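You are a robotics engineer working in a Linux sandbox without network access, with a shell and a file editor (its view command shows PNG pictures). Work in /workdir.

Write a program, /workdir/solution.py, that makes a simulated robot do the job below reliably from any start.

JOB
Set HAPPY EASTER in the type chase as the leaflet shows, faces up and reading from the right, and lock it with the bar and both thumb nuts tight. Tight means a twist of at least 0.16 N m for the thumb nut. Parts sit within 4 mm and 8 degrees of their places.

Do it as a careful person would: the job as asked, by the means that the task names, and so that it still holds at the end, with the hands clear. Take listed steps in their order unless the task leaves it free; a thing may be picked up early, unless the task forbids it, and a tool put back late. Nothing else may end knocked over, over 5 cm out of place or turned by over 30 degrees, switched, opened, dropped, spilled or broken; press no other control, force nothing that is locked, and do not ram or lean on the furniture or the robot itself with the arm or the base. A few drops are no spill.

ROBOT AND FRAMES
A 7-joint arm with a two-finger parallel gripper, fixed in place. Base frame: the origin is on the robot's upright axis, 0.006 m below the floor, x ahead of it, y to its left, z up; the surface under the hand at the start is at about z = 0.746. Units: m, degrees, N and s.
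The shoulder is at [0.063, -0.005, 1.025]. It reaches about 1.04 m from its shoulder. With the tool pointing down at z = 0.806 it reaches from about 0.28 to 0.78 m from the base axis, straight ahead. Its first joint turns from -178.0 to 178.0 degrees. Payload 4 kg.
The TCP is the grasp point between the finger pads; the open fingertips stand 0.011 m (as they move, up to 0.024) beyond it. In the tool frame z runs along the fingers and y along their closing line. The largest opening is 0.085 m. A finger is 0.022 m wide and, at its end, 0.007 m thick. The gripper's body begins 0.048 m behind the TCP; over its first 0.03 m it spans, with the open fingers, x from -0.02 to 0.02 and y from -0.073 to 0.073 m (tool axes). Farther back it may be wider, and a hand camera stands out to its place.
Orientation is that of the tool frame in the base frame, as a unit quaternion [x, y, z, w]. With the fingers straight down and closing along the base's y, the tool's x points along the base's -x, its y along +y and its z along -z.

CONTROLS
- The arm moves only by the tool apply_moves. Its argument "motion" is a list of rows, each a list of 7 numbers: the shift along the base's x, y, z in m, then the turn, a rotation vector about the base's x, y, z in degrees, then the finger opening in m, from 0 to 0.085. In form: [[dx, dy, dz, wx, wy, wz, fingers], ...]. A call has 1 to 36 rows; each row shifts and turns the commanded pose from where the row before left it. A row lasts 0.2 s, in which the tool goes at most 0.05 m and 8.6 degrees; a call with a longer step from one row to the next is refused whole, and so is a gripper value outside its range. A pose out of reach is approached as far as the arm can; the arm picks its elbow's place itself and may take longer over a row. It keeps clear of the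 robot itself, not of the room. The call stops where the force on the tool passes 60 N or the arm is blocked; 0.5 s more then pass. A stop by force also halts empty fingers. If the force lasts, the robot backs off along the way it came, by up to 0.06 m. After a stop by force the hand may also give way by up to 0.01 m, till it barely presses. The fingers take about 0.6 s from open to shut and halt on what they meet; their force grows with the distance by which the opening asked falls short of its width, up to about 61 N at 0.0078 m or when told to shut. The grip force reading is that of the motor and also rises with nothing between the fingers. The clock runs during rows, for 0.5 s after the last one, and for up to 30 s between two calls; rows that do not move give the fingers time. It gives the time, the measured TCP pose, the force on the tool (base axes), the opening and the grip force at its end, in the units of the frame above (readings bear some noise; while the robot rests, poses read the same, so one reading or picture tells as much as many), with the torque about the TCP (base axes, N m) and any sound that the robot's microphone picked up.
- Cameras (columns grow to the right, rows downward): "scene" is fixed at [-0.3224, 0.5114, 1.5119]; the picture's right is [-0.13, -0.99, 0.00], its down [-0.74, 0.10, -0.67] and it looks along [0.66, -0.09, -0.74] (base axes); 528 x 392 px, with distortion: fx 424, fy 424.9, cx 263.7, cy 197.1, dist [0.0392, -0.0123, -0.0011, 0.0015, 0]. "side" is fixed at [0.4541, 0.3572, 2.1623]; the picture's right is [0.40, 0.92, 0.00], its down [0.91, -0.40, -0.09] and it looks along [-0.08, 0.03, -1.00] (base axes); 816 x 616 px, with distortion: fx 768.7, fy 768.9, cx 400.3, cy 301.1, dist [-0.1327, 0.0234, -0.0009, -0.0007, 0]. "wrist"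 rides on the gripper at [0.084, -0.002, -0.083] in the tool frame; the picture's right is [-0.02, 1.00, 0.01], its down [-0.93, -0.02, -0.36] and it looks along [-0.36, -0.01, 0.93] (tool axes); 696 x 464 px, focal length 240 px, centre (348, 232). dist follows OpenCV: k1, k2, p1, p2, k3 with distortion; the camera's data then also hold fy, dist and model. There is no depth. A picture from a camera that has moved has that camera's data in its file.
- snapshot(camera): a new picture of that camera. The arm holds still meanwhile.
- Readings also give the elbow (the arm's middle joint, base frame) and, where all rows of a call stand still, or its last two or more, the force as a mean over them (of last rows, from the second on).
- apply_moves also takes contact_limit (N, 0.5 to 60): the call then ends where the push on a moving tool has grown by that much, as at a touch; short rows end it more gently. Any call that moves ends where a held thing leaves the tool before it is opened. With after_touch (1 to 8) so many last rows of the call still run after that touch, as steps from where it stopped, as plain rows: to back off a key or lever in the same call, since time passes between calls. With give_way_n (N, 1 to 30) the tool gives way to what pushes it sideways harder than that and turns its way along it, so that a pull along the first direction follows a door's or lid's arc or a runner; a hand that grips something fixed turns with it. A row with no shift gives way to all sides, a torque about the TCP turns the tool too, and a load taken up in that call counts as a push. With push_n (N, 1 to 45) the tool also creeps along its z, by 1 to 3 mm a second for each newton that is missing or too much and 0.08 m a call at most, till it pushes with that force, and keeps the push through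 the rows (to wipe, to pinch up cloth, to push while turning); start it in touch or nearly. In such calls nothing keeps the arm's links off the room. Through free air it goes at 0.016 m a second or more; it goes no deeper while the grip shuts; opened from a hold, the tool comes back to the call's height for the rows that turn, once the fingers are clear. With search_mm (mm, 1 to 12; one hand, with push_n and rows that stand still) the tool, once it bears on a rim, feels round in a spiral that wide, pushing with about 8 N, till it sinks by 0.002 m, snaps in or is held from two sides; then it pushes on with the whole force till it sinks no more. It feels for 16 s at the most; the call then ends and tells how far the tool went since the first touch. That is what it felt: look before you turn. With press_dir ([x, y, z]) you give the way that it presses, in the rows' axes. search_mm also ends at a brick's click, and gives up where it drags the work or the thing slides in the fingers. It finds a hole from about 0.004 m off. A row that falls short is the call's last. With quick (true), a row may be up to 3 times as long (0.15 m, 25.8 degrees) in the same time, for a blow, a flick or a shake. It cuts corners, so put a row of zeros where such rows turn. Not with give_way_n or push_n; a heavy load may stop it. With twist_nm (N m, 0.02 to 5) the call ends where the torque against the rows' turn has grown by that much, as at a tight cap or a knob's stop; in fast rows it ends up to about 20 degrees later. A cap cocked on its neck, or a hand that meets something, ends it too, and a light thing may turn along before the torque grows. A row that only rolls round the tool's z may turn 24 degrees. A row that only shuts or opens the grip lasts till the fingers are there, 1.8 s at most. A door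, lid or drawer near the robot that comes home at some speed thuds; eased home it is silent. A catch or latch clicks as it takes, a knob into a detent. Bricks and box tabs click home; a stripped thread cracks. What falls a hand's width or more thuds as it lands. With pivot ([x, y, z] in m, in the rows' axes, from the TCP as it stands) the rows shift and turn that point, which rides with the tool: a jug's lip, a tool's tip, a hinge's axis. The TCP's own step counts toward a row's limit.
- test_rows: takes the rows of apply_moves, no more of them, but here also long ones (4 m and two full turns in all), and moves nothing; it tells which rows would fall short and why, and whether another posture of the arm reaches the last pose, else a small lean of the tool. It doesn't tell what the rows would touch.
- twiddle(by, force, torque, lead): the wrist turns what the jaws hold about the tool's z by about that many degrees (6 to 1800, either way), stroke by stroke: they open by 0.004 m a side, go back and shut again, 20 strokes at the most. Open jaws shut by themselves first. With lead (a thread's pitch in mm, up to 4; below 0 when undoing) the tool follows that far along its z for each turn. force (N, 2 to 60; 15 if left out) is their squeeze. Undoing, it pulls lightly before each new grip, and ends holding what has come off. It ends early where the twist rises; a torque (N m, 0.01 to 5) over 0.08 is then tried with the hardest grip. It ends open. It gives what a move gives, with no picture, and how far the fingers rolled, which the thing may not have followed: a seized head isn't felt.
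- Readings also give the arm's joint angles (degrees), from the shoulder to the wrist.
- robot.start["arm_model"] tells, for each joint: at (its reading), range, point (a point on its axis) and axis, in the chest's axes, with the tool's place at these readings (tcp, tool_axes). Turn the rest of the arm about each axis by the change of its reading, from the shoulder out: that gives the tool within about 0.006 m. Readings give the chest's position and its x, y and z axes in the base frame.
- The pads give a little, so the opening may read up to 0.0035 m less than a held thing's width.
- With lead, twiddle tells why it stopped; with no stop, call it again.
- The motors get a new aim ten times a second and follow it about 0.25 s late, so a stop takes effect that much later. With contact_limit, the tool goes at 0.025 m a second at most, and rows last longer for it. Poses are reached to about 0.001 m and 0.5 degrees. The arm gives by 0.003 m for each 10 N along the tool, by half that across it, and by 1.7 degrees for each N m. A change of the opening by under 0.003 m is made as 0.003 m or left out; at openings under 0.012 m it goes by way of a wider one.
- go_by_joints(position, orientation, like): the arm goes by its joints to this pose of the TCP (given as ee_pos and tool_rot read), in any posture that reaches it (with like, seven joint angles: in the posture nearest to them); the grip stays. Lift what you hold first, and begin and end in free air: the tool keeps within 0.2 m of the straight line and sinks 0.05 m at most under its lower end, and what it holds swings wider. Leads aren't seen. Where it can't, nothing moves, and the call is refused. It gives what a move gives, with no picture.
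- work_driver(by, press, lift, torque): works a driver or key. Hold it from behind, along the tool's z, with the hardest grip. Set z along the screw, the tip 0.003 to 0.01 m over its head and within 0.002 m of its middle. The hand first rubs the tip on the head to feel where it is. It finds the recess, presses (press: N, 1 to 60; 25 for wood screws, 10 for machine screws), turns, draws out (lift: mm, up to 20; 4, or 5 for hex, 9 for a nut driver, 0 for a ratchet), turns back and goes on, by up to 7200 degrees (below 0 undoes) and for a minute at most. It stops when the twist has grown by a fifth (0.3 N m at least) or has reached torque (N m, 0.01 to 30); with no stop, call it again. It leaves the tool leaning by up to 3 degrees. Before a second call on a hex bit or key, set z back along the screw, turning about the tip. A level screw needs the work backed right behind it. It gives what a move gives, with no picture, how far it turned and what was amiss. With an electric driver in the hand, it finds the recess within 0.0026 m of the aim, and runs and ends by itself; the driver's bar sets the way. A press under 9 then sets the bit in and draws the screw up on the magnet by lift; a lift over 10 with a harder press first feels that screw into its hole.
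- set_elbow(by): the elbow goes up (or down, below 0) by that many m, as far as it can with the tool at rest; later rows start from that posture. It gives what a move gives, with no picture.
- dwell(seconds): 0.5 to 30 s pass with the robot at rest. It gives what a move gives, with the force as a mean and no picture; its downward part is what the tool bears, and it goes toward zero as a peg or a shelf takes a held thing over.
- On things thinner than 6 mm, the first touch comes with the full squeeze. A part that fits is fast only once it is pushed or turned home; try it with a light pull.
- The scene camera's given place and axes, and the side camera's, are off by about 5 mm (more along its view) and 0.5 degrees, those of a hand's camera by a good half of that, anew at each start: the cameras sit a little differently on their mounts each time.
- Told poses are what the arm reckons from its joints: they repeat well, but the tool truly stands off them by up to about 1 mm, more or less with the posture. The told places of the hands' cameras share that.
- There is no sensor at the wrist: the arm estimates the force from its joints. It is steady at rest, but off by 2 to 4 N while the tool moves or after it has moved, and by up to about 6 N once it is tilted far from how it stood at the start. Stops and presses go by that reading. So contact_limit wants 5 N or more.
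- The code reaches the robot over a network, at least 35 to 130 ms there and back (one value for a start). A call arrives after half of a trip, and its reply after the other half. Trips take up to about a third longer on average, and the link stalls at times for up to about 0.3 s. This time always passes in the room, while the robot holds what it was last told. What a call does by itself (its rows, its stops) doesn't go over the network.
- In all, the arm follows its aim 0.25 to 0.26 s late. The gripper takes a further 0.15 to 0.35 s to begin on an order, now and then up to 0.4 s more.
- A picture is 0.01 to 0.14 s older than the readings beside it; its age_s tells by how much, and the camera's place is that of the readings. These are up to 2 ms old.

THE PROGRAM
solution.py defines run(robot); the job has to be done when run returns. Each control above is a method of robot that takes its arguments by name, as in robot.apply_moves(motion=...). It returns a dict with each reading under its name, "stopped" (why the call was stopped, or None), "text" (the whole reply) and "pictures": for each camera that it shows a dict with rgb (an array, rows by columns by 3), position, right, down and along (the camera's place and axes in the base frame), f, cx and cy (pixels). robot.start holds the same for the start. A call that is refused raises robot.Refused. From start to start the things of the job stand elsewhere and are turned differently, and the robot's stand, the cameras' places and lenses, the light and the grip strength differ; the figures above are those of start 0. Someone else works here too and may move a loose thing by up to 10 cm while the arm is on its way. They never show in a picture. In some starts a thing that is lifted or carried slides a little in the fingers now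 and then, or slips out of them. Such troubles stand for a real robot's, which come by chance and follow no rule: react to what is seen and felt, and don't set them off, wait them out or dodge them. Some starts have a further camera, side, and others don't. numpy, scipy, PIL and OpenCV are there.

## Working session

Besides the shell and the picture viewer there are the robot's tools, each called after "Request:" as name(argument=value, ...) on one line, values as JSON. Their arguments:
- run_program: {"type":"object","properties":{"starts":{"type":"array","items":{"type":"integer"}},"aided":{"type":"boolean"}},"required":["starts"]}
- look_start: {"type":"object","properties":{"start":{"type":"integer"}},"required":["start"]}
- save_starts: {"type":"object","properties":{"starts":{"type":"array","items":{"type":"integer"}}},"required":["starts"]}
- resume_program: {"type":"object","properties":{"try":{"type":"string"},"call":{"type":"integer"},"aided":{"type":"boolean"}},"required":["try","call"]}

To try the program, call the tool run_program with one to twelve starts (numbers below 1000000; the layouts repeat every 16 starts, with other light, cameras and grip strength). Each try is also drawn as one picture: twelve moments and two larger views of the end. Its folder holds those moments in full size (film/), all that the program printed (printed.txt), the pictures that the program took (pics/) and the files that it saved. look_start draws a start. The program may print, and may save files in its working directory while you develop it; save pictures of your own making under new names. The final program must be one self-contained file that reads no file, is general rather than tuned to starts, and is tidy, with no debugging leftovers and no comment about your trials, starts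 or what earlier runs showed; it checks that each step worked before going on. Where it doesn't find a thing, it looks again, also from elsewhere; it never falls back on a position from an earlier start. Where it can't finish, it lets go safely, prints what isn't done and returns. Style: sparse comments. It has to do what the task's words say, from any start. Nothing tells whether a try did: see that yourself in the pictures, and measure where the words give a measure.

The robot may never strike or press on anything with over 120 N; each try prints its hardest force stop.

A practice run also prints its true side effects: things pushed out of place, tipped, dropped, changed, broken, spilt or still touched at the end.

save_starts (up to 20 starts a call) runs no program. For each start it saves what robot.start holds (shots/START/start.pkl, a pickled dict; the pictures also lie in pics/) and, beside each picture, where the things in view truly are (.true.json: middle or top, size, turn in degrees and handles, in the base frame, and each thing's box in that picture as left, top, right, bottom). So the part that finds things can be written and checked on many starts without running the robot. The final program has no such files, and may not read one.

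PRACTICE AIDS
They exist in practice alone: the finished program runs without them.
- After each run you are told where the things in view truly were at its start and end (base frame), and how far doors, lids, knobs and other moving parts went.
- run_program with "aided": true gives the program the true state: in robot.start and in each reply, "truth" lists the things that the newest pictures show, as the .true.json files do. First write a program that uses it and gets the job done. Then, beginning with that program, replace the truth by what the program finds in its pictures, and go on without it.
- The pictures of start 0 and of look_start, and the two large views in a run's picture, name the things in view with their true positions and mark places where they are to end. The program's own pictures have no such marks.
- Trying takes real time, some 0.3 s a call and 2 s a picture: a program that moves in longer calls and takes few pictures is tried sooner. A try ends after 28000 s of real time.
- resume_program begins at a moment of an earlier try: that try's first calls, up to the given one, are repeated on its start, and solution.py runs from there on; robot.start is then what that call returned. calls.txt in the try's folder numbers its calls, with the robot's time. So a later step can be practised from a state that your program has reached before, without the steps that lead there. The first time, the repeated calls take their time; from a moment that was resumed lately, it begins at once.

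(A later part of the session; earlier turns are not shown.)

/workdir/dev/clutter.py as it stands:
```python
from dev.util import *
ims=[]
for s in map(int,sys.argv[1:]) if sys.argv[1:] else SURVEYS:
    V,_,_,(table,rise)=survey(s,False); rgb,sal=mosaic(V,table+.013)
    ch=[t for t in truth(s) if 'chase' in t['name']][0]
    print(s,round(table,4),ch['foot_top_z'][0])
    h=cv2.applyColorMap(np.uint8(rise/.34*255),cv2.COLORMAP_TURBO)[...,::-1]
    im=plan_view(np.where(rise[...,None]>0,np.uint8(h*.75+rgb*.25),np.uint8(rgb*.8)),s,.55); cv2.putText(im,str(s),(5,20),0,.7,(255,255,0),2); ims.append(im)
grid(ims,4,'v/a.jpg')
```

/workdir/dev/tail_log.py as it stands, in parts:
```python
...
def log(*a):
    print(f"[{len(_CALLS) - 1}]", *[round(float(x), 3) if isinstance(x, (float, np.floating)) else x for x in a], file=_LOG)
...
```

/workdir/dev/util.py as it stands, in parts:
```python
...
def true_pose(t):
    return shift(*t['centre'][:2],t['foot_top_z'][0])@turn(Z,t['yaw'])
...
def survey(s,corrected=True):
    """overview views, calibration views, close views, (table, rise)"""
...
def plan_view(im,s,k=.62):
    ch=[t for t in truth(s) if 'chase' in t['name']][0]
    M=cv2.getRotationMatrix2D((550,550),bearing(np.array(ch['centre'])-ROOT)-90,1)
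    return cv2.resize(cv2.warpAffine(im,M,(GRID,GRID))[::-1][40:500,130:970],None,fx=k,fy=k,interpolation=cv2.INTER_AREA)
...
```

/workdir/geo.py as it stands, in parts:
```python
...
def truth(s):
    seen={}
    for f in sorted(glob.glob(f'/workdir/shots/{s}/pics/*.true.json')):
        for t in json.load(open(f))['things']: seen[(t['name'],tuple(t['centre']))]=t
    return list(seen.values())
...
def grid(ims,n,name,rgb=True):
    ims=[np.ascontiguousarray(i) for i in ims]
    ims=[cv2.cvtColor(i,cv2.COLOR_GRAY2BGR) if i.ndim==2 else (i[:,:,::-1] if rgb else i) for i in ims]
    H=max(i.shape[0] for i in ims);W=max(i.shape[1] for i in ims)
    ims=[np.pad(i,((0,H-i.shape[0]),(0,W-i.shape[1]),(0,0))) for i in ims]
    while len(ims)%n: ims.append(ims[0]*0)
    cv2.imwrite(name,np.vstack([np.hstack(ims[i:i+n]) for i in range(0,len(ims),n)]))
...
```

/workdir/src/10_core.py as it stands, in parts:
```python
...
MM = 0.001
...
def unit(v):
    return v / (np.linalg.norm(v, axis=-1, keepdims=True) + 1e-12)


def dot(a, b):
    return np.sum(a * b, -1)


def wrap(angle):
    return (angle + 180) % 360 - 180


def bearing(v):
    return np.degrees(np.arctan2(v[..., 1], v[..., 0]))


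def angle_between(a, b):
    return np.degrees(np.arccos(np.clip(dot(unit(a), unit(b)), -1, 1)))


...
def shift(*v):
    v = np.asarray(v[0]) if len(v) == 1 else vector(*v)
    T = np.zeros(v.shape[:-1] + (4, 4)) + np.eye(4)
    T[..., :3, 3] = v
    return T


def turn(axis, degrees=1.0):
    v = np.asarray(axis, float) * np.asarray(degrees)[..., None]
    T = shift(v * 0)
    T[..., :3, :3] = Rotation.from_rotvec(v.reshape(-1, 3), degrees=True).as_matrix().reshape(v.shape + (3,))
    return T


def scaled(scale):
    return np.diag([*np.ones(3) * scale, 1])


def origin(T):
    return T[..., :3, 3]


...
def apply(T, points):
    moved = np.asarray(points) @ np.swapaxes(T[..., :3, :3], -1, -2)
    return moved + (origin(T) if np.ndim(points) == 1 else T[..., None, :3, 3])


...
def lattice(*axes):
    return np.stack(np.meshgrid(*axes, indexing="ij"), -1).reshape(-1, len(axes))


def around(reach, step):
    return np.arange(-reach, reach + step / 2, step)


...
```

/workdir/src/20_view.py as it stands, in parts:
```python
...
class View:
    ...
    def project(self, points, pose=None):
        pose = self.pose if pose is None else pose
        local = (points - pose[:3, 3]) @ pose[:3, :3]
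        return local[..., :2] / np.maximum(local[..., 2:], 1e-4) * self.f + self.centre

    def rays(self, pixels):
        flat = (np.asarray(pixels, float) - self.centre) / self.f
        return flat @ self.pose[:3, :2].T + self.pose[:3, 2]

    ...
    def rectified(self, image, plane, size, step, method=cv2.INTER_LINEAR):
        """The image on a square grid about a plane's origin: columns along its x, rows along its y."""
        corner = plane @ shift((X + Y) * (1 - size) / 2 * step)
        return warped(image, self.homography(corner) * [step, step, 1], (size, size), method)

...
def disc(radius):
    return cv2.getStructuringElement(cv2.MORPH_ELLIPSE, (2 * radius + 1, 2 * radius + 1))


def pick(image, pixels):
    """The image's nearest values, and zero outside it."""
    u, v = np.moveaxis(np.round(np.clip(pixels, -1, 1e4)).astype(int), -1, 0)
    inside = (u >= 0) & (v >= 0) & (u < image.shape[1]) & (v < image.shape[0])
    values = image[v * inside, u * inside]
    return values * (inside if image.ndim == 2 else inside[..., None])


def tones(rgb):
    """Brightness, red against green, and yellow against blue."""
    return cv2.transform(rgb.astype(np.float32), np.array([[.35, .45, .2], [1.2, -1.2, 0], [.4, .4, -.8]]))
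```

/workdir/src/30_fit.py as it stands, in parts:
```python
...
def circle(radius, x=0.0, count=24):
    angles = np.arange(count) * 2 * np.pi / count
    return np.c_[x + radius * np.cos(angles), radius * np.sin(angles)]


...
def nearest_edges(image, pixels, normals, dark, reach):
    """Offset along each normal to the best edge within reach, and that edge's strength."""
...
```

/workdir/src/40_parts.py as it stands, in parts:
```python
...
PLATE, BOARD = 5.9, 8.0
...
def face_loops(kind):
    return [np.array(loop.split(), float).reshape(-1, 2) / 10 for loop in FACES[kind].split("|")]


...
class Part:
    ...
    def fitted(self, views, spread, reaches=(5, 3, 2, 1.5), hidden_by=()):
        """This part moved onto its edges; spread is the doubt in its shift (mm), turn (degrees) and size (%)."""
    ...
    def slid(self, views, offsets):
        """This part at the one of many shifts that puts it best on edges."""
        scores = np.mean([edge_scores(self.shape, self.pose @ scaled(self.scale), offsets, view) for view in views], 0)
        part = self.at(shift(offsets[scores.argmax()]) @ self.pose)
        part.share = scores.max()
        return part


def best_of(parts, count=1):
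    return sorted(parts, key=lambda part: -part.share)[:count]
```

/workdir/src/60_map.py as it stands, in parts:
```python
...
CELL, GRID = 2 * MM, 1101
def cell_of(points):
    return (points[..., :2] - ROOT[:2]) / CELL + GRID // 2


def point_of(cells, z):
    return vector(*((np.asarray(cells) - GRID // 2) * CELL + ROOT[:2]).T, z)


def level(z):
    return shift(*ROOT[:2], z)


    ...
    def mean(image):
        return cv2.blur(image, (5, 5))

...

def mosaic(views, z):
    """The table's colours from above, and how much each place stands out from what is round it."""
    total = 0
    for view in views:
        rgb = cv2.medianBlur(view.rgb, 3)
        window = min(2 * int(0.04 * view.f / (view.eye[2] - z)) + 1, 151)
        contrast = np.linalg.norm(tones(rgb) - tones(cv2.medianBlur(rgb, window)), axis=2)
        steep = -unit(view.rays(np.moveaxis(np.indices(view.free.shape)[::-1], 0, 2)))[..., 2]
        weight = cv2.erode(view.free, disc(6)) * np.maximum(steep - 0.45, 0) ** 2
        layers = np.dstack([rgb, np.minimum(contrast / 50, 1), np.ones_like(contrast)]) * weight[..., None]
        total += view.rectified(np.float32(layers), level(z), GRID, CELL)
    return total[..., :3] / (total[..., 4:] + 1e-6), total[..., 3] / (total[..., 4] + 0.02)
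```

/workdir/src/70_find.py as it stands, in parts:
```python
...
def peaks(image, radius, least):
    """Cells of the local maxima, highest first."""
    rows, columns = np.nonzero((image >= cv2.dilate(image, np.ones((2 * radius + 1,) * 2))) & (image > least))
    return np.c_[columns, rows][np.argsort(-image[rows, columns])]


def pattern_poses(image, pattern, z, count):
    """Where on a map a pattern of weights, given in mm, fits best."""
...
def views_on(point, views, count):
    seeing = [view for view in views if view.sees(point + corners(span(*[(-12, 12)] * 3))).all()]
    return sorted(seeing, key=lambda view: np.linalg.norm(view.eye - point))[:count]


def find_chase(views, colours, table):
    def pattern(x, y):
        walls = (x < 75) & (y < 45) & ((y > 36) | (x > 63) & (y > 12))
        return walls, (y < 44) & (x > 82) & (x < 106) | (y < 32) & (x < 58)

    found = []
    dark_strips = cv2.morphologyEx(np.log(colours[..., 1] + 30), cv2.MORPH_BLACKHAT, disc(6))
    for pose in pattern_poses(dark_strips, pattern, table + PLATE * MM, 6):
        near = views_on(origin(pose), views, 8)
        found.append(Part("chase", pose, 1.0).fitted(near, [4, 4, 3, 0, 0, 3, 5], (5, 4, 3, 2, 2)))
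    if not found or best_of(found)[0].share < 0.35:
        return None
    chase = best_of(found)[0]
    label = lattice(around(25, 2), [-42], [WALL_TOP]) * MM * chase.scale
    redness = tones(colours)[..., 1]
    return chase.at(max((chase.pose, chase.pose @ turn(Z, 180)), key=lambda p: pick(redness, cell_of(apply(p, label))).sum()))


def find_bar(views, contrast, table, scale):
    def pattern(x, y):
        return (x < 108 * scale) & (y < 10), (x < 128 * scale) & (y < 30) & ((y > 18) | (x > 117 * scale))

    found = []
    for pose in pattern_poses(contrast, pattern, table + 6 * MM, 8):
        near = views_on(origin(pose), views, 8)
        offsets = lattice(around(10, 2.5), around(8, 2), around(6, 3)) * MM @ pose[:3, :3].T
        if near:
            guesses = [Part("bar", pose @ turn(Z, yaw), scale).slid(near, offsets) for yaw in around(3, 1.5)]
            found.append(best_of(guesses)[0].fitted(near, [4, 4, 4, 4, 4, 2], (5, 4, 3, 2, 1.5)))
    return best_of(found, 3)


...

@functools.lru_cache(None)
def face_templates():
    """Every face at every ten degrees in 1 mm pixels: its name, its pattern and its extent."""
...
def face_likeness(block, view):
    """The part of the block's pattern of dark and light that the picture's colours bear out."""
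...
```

View /workdir/v/a.jpg

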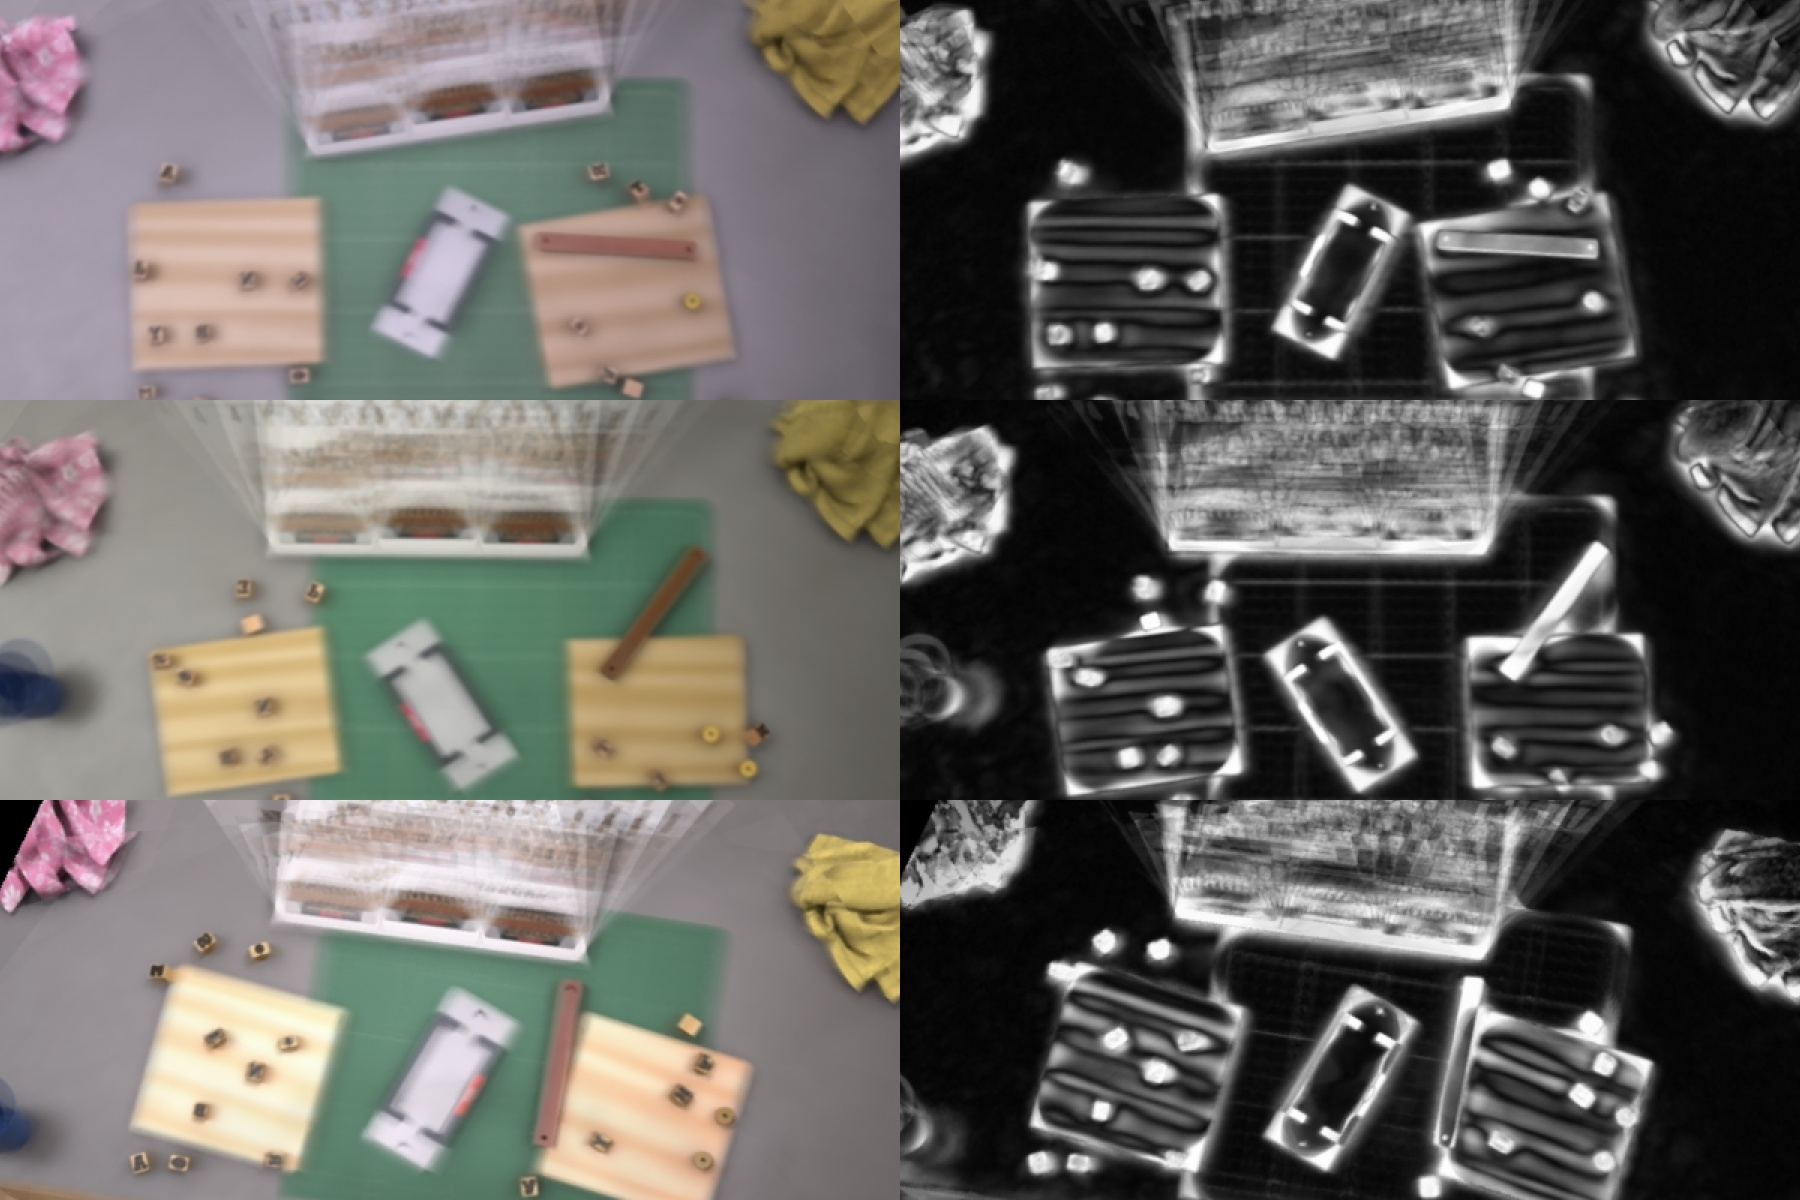

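```bash
cd /workdir && python3 - <<'E'
p='src/60_map.py'; s=open(p).read()
i=s.index('def mosaic')
s=s[:i]+'''def mosaic(views, z):
    """The colours at one height, as seen from above."""
    total = 0
    for view in views:
        steep = -unit(view.rays(np.moveaxis(np.indices(view.free.shape)[::-1], 0, 2)))[..., 2]
        weight = cv2.erode(view.free, disc(6)) * np.maximum(steep - 0.45, 0) ** 2
        total += view.rectified(np.float32(np.dstack([view.rgb * weight[..., None], weight])), level(z), GRID, CELL)
    return total[..., :3] / (total[..., 3:] + 1e-6)
'''
open(p,'w').write(s)
p='src/70_find.py'; s=open(p).read()
i=s.index('def find_bar'); j=s.index('@functools.lru_cache(None)\ndef face_templates')
s=s[:i]+'''def find_bar(views, colours, table, scale):
    def pattern(x, y):
        return (x < 108 * scale) & (y < 9), (x < 128 * scale) & (y < 30) & ((y > 18) | (x > 117 * scale))

    found = []
    red_strips = cv2.morphologyEx(np.log((colours[..., 0] + 20) / (colours[..., 1] + 20)), cv2.MORPH_TOPHAT, disc(10))
    for pose in pattern_poses(np.minimum(red_strips, 0.15), pattern, table + 4 * MM, 4):
        near = views_on(origin(pose), views, 8)
        offsets = lattice(around(10, 2.5), around(8, 2), around(6, 3)) * MM @ pose[:3, :3].T
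        if near:
            guesses = [Part("bar", pose @ turn(Z, yaw), scale).slid(near, offsets) for yaw in around(3, 1.5)]
            found.append(best_of(guesses)[0].fitted(near, [4, 4, 4, 4, 4, 2], (5, 4, 3, 2, 1.5)))
    return found


def small_things(colours):
    """How much each place stands out from every line through it, against how busy its surroundings are."""
    layers, low, high = tones(100 * np.log(colours + 40)), -np.inf, np.inf
    for end in np.int32(np.round(circle(12, 0, 24)[:12])):
        line = cv2.line(np.zeros((25, 25), np.uint8), 12 - end, 12 + end, 1)
        low = np.maximum(low, cv2.morphologyEx(layers, cv2.MORPH_OPEN, line | line[::-1, ::-1]))
        high = np.minimum(high, cv2.morphologyEx(layers, cv2.MORPH_CLOSE, line | line[::-1, ::-1]))
    odd = np.sqrt(np.linalg.norm(high - low, axis=2))
    return cv2.GaussianBlur(odd, (0, 0), 3) - cv2.medianBlur(np.uint8(20 * odd), 61) / 10


'''+s[j:]
s=s.replace('[4, 4, 3, 0, 0, 3, 5], (5, 4, 3, 2, 2)','[4, 4, 10, 0, 0, 3, 5], (6, 5, 4, 3, 2, 2)')
open(p,'w').write(s)
E
sed -i 's/rgb,sal=mosaic/rgb=mosaic/' dev/clutter.py
cat > dev/t1.py <<'E'
from dev.util import *
np.set_printoptions(precision=2)
ims=[]
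for s in map(int,sys.argv[1:]) if sys.argv[1:] else SURVEYS:
    V,K,N,(table,rise)=survey(s,False); T=truth(s)
    c=[t for t in T if 'chase' in t['name']][0]; b=[t for t in T if 'bar' in t['name']][0]
    ch=find_chase(V,mosaic(V,table+.008),table)
    V,K,N,_=survey(s); table=c['foot_top_z'][0]; sc=c['size'][0]/.232
    rgb=mosaic(V,table+.022); bars=find_bar(V,mosaic(V,table+.016),table,sc)
    print(s,'chase',ch and (round(ch.share,2),np.int32((origin(ch.pose)-origin(true_pose(c)))/MM),round(wrap(bearing(ch.pose[:3,0])-c['yaw']),1)),'bar',[(round(x.share,2),int(np.linalg.norm(x.centre-b['centre'])/MM)) for x in bars])
    sal=small_things(rgb); P=peaks(sal,6,0.3)[:60]; pts=point_of(P,0)[:,:2]; st=pick(sal,P)
    D=np.linalg.norm(pts[:,None]-np.array([t['centre'][:2] for t in T if 'block' in t['name']]),axis=2)
    print('   ranks',np.sort(D.argmin(0))[-4:],'err',np.int32(np.sort(D.min(0))[-4:]/MM),'str',st[[0,9,15,16,17,18,19,20,22,min(25,len(st)-1)]] if len(st)>22 else st)
    im=np.uint8(rgb).copy()
    for k,p in enumerate(P[:30]): cv2.circle(im,p,11,(255,0,0) if k<18 else (0,255,255),2)
    ims.append(plan_view(im,s,.55))
grid(ims,4,'v/a.jpg')
E
time python3 -m dev.t1 | sed 's/np.float64//g;s/array//g;s/, dtype=int32//'
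```

```text
7 chase (0.0, ([ 0,  4, -5]), (0.2)) bar [((0.96), 0), ((0.53), 250), ((0.29), 1506), ((0.39), 475)]
   ranks [24 26 36 40] err [ 4  7  7 68] str [5.38 3.64 3.46 3.22 3.16 3.11 3.09 3.07 2.81 2.61]
18 chase (0.0, ([0, 0, 1]), (0.1)) bar [((0.96), 1), ((0.54), 281), ((0.54), 398), ((0.35), 467)]
   ranks [24 25 27 28] err [4 4 4 5] str [7.57 4.02 3.8  3.78 3.67 3.61 3.52 3.52 3.29 3.13]
21 chase (0.0, ([ 1,  1, 11]), (-0.4)) bar [((0.92), 1), ((0.29), 480), ((0.42), 244), ((0.22), 563)]
   ranks [20 24 30 48] err [ 4  4  6 39] str [6.92 3.43 3.07 2.82 2.82 2.79 2.68 2.64 2.43 2.21]
24 chase (0.0, ([4, 3, 6]), (-0.4)) bar [((0.94), 1), ((0.53), 203), ((0.3), 391), ((0.51), 331)]
   ranks [18 20 22 39] err [3 4 5 6] str [6.84 4.67 4.2  4.18 4.1  4.08 4.06 4.02 3.45 3.26]
25 chase (0.0, ([ 0,  0, 12]), (0.5)) bar [((0.93), 0), ((0.7), 67), ((0.83), 495), ((0.11), 1167)]
   ranks [13 14 15 32] err [4 5 5 6] str [6.86 4.58 4.   3.42 3.3  3.15 3.01 2.93 2.84 2.5 ]
26 chase (0.0, ([2, 0, 0]), (-0.2)) bar [((0.96), 2), ((0.13), 1087), ((0.14), 1148), ((0.58), 188)]
   ranks [13 20 35 37] err [ 4  8 89 91] str [4.92 3.99 3.29 3.24 3.2  3.19 2.92 2.92 2.69 2.52]
28 chase (0.0, ([ 2, -1,  5]), (-0.1)) bar [((0.94), 0), ((0.59), 289), ((0.47), 475), ((0.6), 406)]
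   ranks [19 20 26 40] err [ 4  6  7 28] str [6.15 4.44 3.97 3.77 3.71 3.7  3.64 3.54 3.38 2.51]
31 chase (0.0, ([ 2,  0, 11]), (-0.0)) bar [((0.93), 0), ((0.34), 1252), ((0.43), 246), ((0.4), 289)]
   ranks [19 20 20 29] err [ 5  5  5 68] str [4.78 3.81 3.58 3.51 3.5  3.38 3.36 3.23 3.17 3.03]
16 chase (0.0, ([ 2, -2,  9]), (0.3)) bar [((0.95), 1), ((0.35), 1342), ((0.47), 220), ((0.24), 1131)]
   ranks [19 20 32 35] err [10 11 14 15] str [5.72 4.68 4.18 3.93 3.67 3.6  3.59 3.58 3.44 3.28]
27 chase (0.0, ([1, 0, 3]), (-0.0)) bar [((0.97), 0), ((0.48), 272), ((0.22), 426), ((0.19), 426)]
   ranks [12 14 18 53] err [ 5  5  6 11] str [5.05 3.91 3.35 3.27 3.23 3.12 3.06 3.01 2.91 2.85]
real	1m17.867s
user	1m20.821s
sys	0m0.973s
```

View /workdir/v/a.jpg

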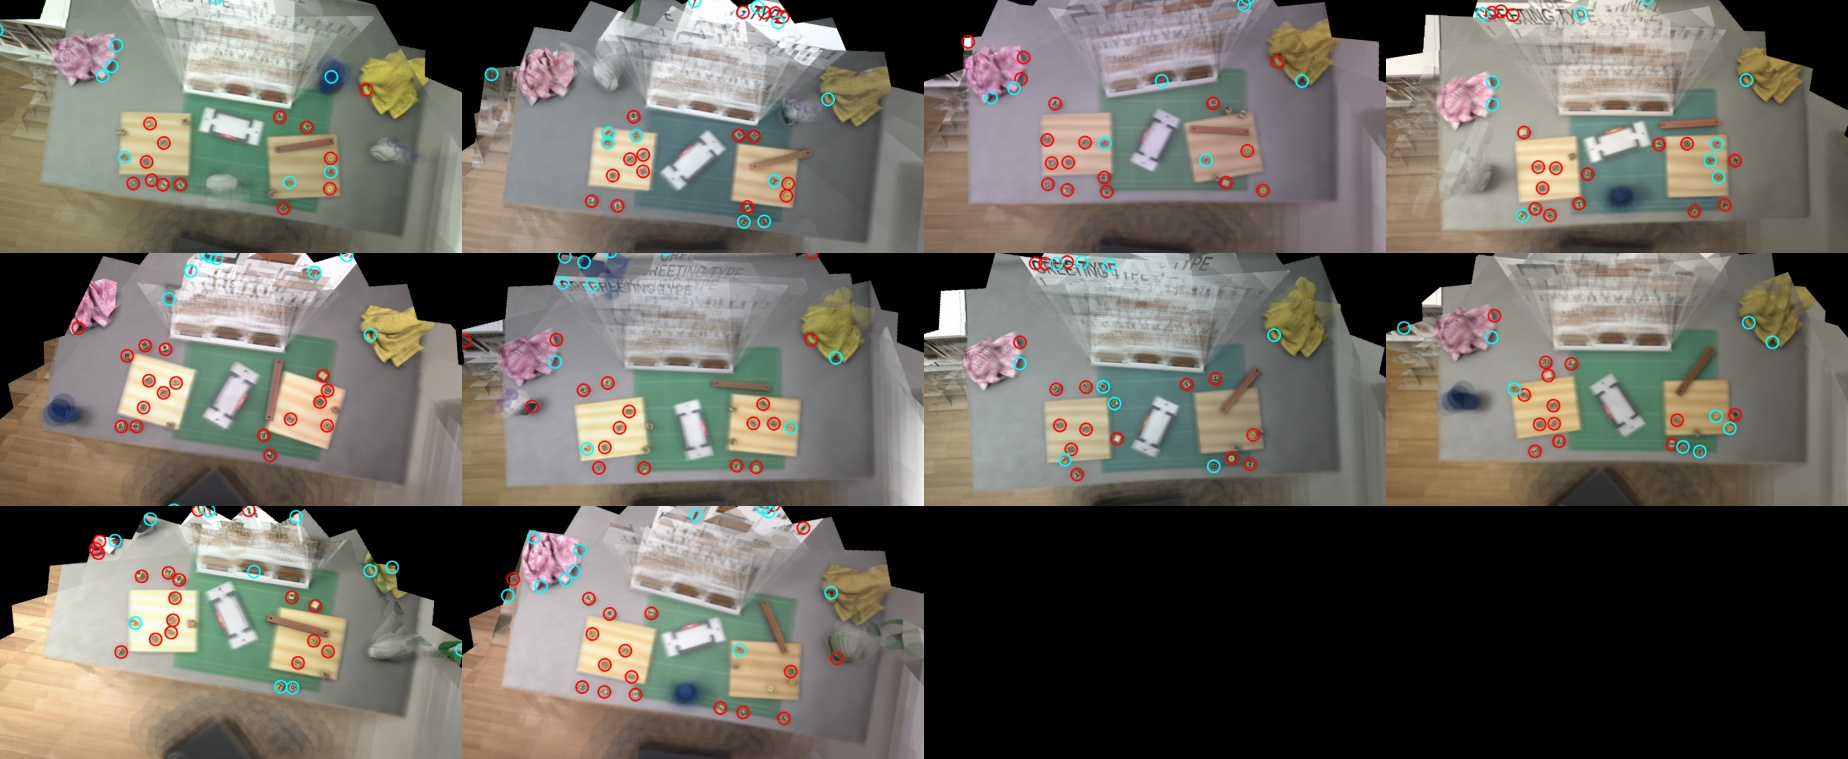

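```bash
cd /workdir && cat > /tmp/a.py <<'E'
from dev.util import *
for s in SURVEYS:
    V,K,N,(table,rise)=survey(s); T=truth(s)
    c=[t for t in T if 'chase' in t['name']][0]; table=c['foot_top_z'][0]
    np.save(f'/tmp/mos{s}.npy',np.float16([mosaic(V,table+h) for h in (.004,.021,.029)]))
E
python3 /tmp/a.py
cat > dev/t3.py <<'E'
from dev.util import *
np.set_printoptions(precision=2)
def standing_out(colours, reach):
    layers, low, high = tones(100 * np.log(colours + 40)), -np.inf, np.inf
    for end in np.int32(np.round(circle(reach)[:12])):
        line = cv2.line(np.zeros((2*reach+1,)*2, np.uint8), reach - end, reach + end, 1)
        low = np.maximum(low, cv2.morphologyEx(layers, cv2.MORPH_OPEN, line | line[::-1, ::-1]))
        high = np.minimum(high, cv2.morphologyEx(layers, cv2.MORPH_CLOSE, line | line[::-1, ::-1]))
    return np.sqrt(np.linalg.norm(high - low, axis=2))
ims=[]
for s in SURVEYS:
    T=truth(s); c=[t for t in T if 'chase' in t['name']][0]; M=np.float32(np.load(f'/tmp/mos{s}.npy'))
    odd=np.maximum(*[standing_out(m,12)*.4+standing_out(m,4) for m in M[1:]])
    sal=cv2.GaussianBlur(odd,(0,0),3)-cv2.medianBlur(np.uint8(np.minimum(20*odd,255)),61)/8
    far=np.linalg.norm(np.moveaxis(np.indices(sal.shape)[::-1],0,2)-cell_of(np.array(c['centre'])),axis=2)*CELL
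    sal=np.float32(sal*np.clip((0.8-far)/.35,0,1))
    P=peaks(sal,6,0.3)[:60]; pts=point_of(P,0)[:,:2]; st=pick(sal,P)
    D=np.linalg.norm(pts[:,None]-np.array([t['centre'][:2] for t in T if 'block' in t['name']]),axis=2)
    print(s,'ranks',np.sort(D.argmin(0))[-4:],'err',np.int32(np.sort(D.min(0))[-4:]/MM),'str',st[[0,9,15,16,17,18,19,20,22,25]],'far',max(np.linalg.norm(np.subtract(t['centre'],c['centre'])) for t in T if 'block' in t['name']).round(2))
    im=np.uint8(M[1]).copy()
    for k,p in enumerate(P[:26]): cv2.circle(im,p,11,(255,0,0) if k<18 else (0,255,255),2)
    ims.append(plan_view(im,s,.55))
grid(ims,4,'v/a.jpg')
E
python3 -m dev.t3
```

```text
7 ranks [12 13 14 20] err [2 2 4 5] str [4.4  3.38 3.22 3.02 1.79 1.77 1.72 1.61 1.53 1.32] far 0.42
18 ranks [12 13 18 19] err [3 3 4 4] str [4.46 3.35 2.92 2.81 2.68 2.6  2.54 1.91 1.6  1.23] far 0.4
21 ranks [14 15 16 17] err [2 2 2 3] str [3.75 2.87 2.33 2.13 1.98 1.67 1.66 1.64 1.28 1.02] far 0.43
24 ranks [12 13 14 17] err [2 2 4 8] str [4.4  4.07 2.99 2.89 2.14 1.96 1.86 1.77 1.4  1.11] far 0.46
25 ranks [13 14 15 18] err [3 3 4 8] str [6.47 4.54 3.09 2.72 2.31 2.17 1.97 1.66 1.63 1.31] far 0.42
26 ranks [13 15 16 17] err [2 3 3 4] str [4.22 3.36 2.59 2.41 2.36 1.61 1.21 1.2  1.03 0.82] far 0.43
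28 ranks [13 15 16 18] err [2 3 4 7] str [4.59 3.82 3.47 3.43 2.44 2.28 1.81 1.29 0.87 0.71] far 0.39
31 ranks [14 15 17 18] err [3 4 4 9] str [3.81 3.13 2.55 2.19 2.15 1.96 1.62 1.56 1.47 1.23] far 0.43
16 ranks [17 19 21 32] err [ 6  6  8 10] str [4.96 3.75 3.43 3.41 3.35 3.28 3.16 3.15 2.94 2.46] far 0.44
27 ranks [12 14 15 17] err [4 4 5 7] str [4.1  3.29 2.78 2.44 2.39 2.28 2.19 2.1  1.97 1.67] far 0.45
```

View /workdir/v/a.jpg

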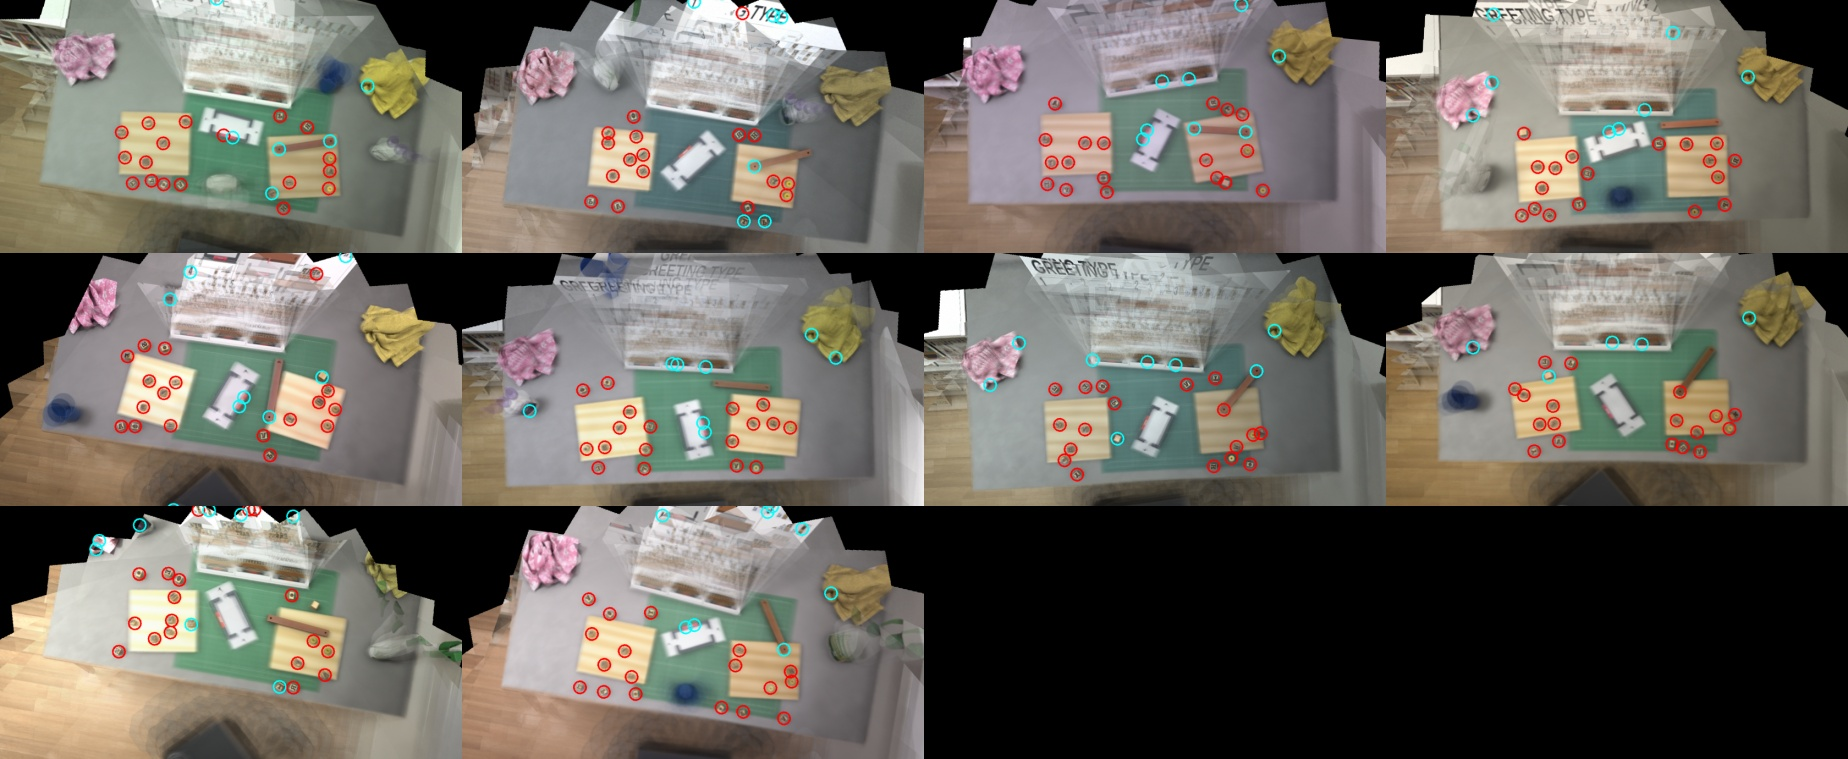

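```bash
cd /workdir && python3 - <<'E'
p='src/70_find.py'; s=open(p).read()
i=s.index('def small_things'); j=s.index('@functools.lru_cache(None)\ndef face_templates')
s=s[:i]+'''def standing_out(colours, reach):
    """How much each place differs from every line through it."""
    layers, low, high = tones(100 * np.log(colours + 40)), -np.inf, np.inf
    for end in np.int32(np.round(circle(reach)[:12])):
        line = cv2.line(0 * disc(reach), reach - end, reach + end, 1)
        low = np.maximum(low, cv2.morphologyEx(layers, cv2.MORPH_OPEN, line | line[::-1, ::-1]))
        high = np.minimum(high, cv2.morphologyEx(layers, cv2.MORPH_CLOSE, line | line[::-1, ::-1]))
    return np.sqrt(np.linalg.norm(high - low, axis=2))


def small_things(views, levels):
    """A map of small things with their tops at some heights, in plain surroundings."""
    odd = np.max([standing_out(colours, 4) + 0.6 * standing_out(colours, 12) for colours in (mosaic(views, z) for z in levels)], 0)
    return cv2.GaussianBlur(odd, (0, 0), 3) - cv2.medianBlur(np.uint8(np.minimum(20 * odd, 255)), 61) / np.float32(8)


'''+s[j:]
open(p,'w').write(s)
E
cat > dev/s1.py <<'E'
from dev.util import *
np.set_printoptions(precision=2)
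ims=[]; data=[]
for s in SURVEYS:
    V,K,N,_=survey(s); T=truth(s)
    c=[t for t in T if 'chase' in t['name']][0]; sc=c['size'][0]/.232
    t=[t for t in T if t['name']=='letter s block'][0]
    if t['tilt']>3: continue
    m=np.array(t['centre']); vs=[v for v in views_on(m,N,3) if np.linalg.norm(v.eye-m)<.19]
    b=Part('S',true_pose(t),sc).fitted(vs,[1,1,1,0,0,1])
    data.append((s,[(b.fitted([v],[1,1,.1,0,0,1],(2,1.5)).pose,sc,v) for v in vs]))
    v=min(vs,key=lambda v:angle_between(v.eye-m,Z)); P=b.fitted([v],[1,1,.1,0,0,1],(2,1.5)).pose
    ims.append(v.rectified(v.rgb,P@scaled(sc)@shift(0,0,.0233),280,.0001,cv2.INTER_CUBIC)[::-1])
    print(s,[(int(np.linalg.norm(v.eye-m)/MM),int(angle_between(v.eye-m,Z))) for v in vs])
m=np.mean(ims,0); ims.append(np.uint8(m)); ims.append(np.uint8(np.clip(128+2*(m-m[::-1,::-1]),0,255)))
o=np.uint8(m).copy(); cv2.polylines(o,[np.int32((face_loops('S')[0]*[10,-10]+139.5)*16)],True,(255,0,0),1,cv2.LINE_AA,4); ims.append(o)
grid(ims,6,'v/a.jpg')
E
python3 -m dev.s1
```

```text
7 [(134, 1), (145, 34)]
18 [(126, 0), (141, 36)]
21 [(120, 1), (137, 36)]
24 [(154, 1), (171, 35)]
25 [(120, 0), (144, 12), (144, 30)]
26 [(159, 0), (178, 34)]
31 [(120, 1), (169, 36), (189, 42)]
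16 [(123, 0), (173, 36)]
27 [(126, 0), (140, 51)]
```

View /workdir/v/a.jpg

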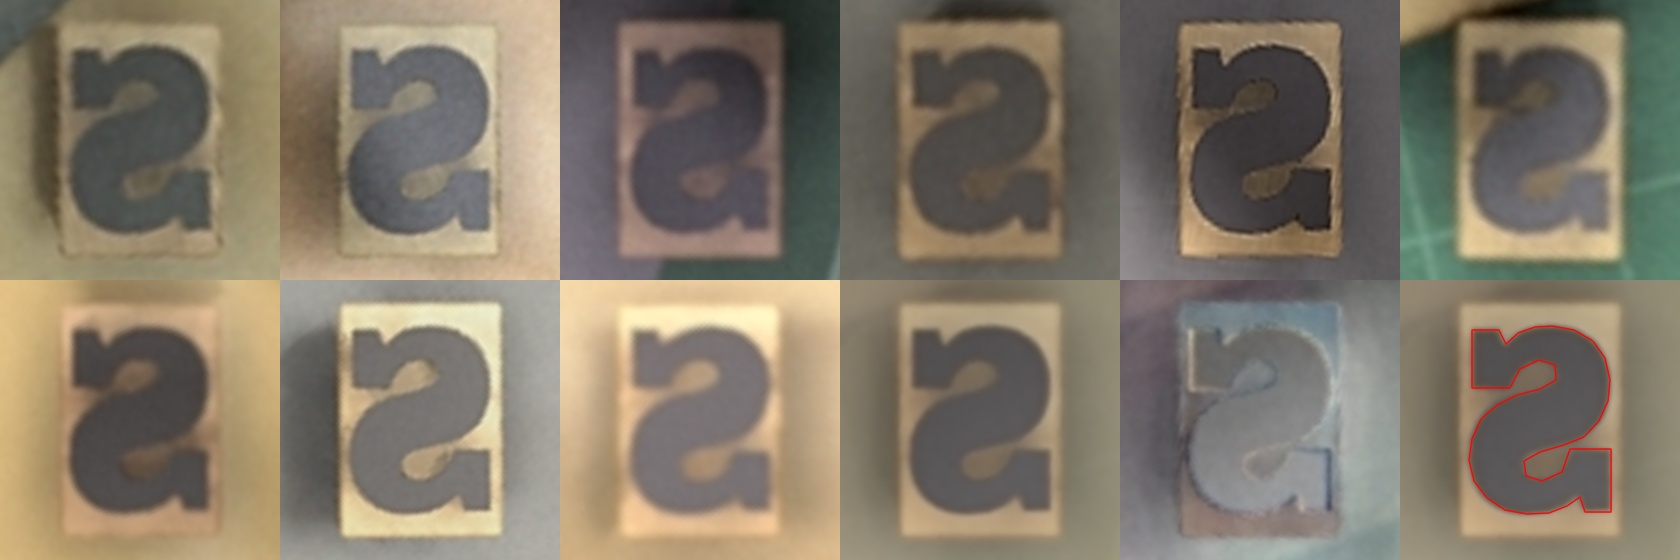

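```bash
cd /workdir && cat >> dev/s1.py <<'E'
def turned_round(block, view):
    face = block.shape[1]
    place = block.pose @ scaled(block.scale) @ shift(0, 0, face.high)
    rim, out = np.pad([face.rim, face.along[:, ::-1] * [1, -1]], ((0, 0), (0, 0), (0, 1)))
    pixels = view.project(apply(place, rim))
    normals = view.project(apply(place, rim + out * MM)) - pixels
    offsets, strengths = nearest_edges(view.rgb, pixels, unit(normals), np.ones(len(rim), bool), 2.5)
    other = [cv2.pointPolygonTest(np.float32(-face_loops(block.kind)[0]), point / MM, True) for point in face.rim]
    terms = np.c_[other, out[:, :2], np.cross(rim, out)[:, 2], dot(rim, out), np.ones(len(rim))]
    return np.linalg.lstsq(terms * strengths[:, None], offsets * strengths / np.linalg.norm(normals, axis=1), rcond=None)[0][0]
for s,d in data:
    out=[]
    for P,sc,v in d:
        a=Part('S',P,sc); b=Part('S',P@turn(Z,180),sc).fitted([v],[1,1,.1,0,0,1],(2,1.5))
        out.append('%.2f/%.2f L %.3f'%(turned_round(a,v),turned_round(b,v),face_likeness(a,v)-face_likeness(b,v)))
    print(s,out)
E
python3 -m dev.s1 | tail -9
```

```text
7 ['0.31/0.70 L -0.005', '-0.13/0.33 L 0.009']
18 ['0.19/0.85 L 0.003', '-0.20/0.31 L -0.004']
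21 ['0.12/0.94 L 0.029', '-0.04/0.73 L -0.012']
24 ['0.09/0.94 L 0.032', '0.20/0.85 L -0.000']
25 ['0.24/0.78 L 0.016', '0.37/0.55 L -0.015', '0.20/0.59 L 0.028']
26 ['0.24/0.82 L 0.017', '-0.38/1.31 L 0.012']
31 ['0.09/0.93 L 0.014', '-0.12/0.87 L 0.035', '-0.12/1.09 L 0.033']
16 ['0.21/0.79 L 0.010', '0.11/0.90 L -0.007']
27 ['0.25/0.76 L 0.015', '-0.57/0.76 L -0.012']
```

```bash
cd /workdir && cat > dev/t4.py <<'E'
from dev.util import *
np.set_printoptions(precision=2)
ims=[]
for s in SURVEYS:
    T=truth(s); L=[t for t in T if 'block' in t['name'] and t['tilt']>3]
    if not L: continue
    V,K,N,_=survey(s)
    for t in L:
        m=np.array(t['centre']); vs=[v for v in views_on(m,N,4) if np.linalg.norm(v.eye-m)<.25]
        print(s,t['name'],t['tilt'],[(int(np.linalg.norm(v.eye-m)/MM),int(angle_between(v.eye-m,Z))) for v in vs])
        for v in vs[:2]:
            k=np.linalg.norm(v.eye-m)/.14*2.2
            ims.append(cv2.resize(cv2.getRectSubPix(v.rgb,(int(220/k),)*2,tuple(v.project(m))),(220,220),interpolation=cv2.INTER_CUBIC))
grid(ims,8,'v/a.jpg')
E
python3 -m dev.t4
```

```text
21 letter h block 90 [(151, 1), (169, 36)]
21 letter t block 24 [(120, 1), (169, 35)]
24 letter p block 90 [(138, 34), (154, 1)]
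25 letter t block 90 [(151, 0), (170, 36)]
25 letter e block 24 [(120, 0), (136, 31), (138, 16), (170, 36)]
28 letter s block 90 [(155, 1), (172, 35)]
31 daisy ornament block 90 [(151, 1), (169, 36), (186, 44)]
31 letter h block 30 [(120, 1), (168, 36)]
16 letter a block 90 [(123, 0), (173, 36)]
```

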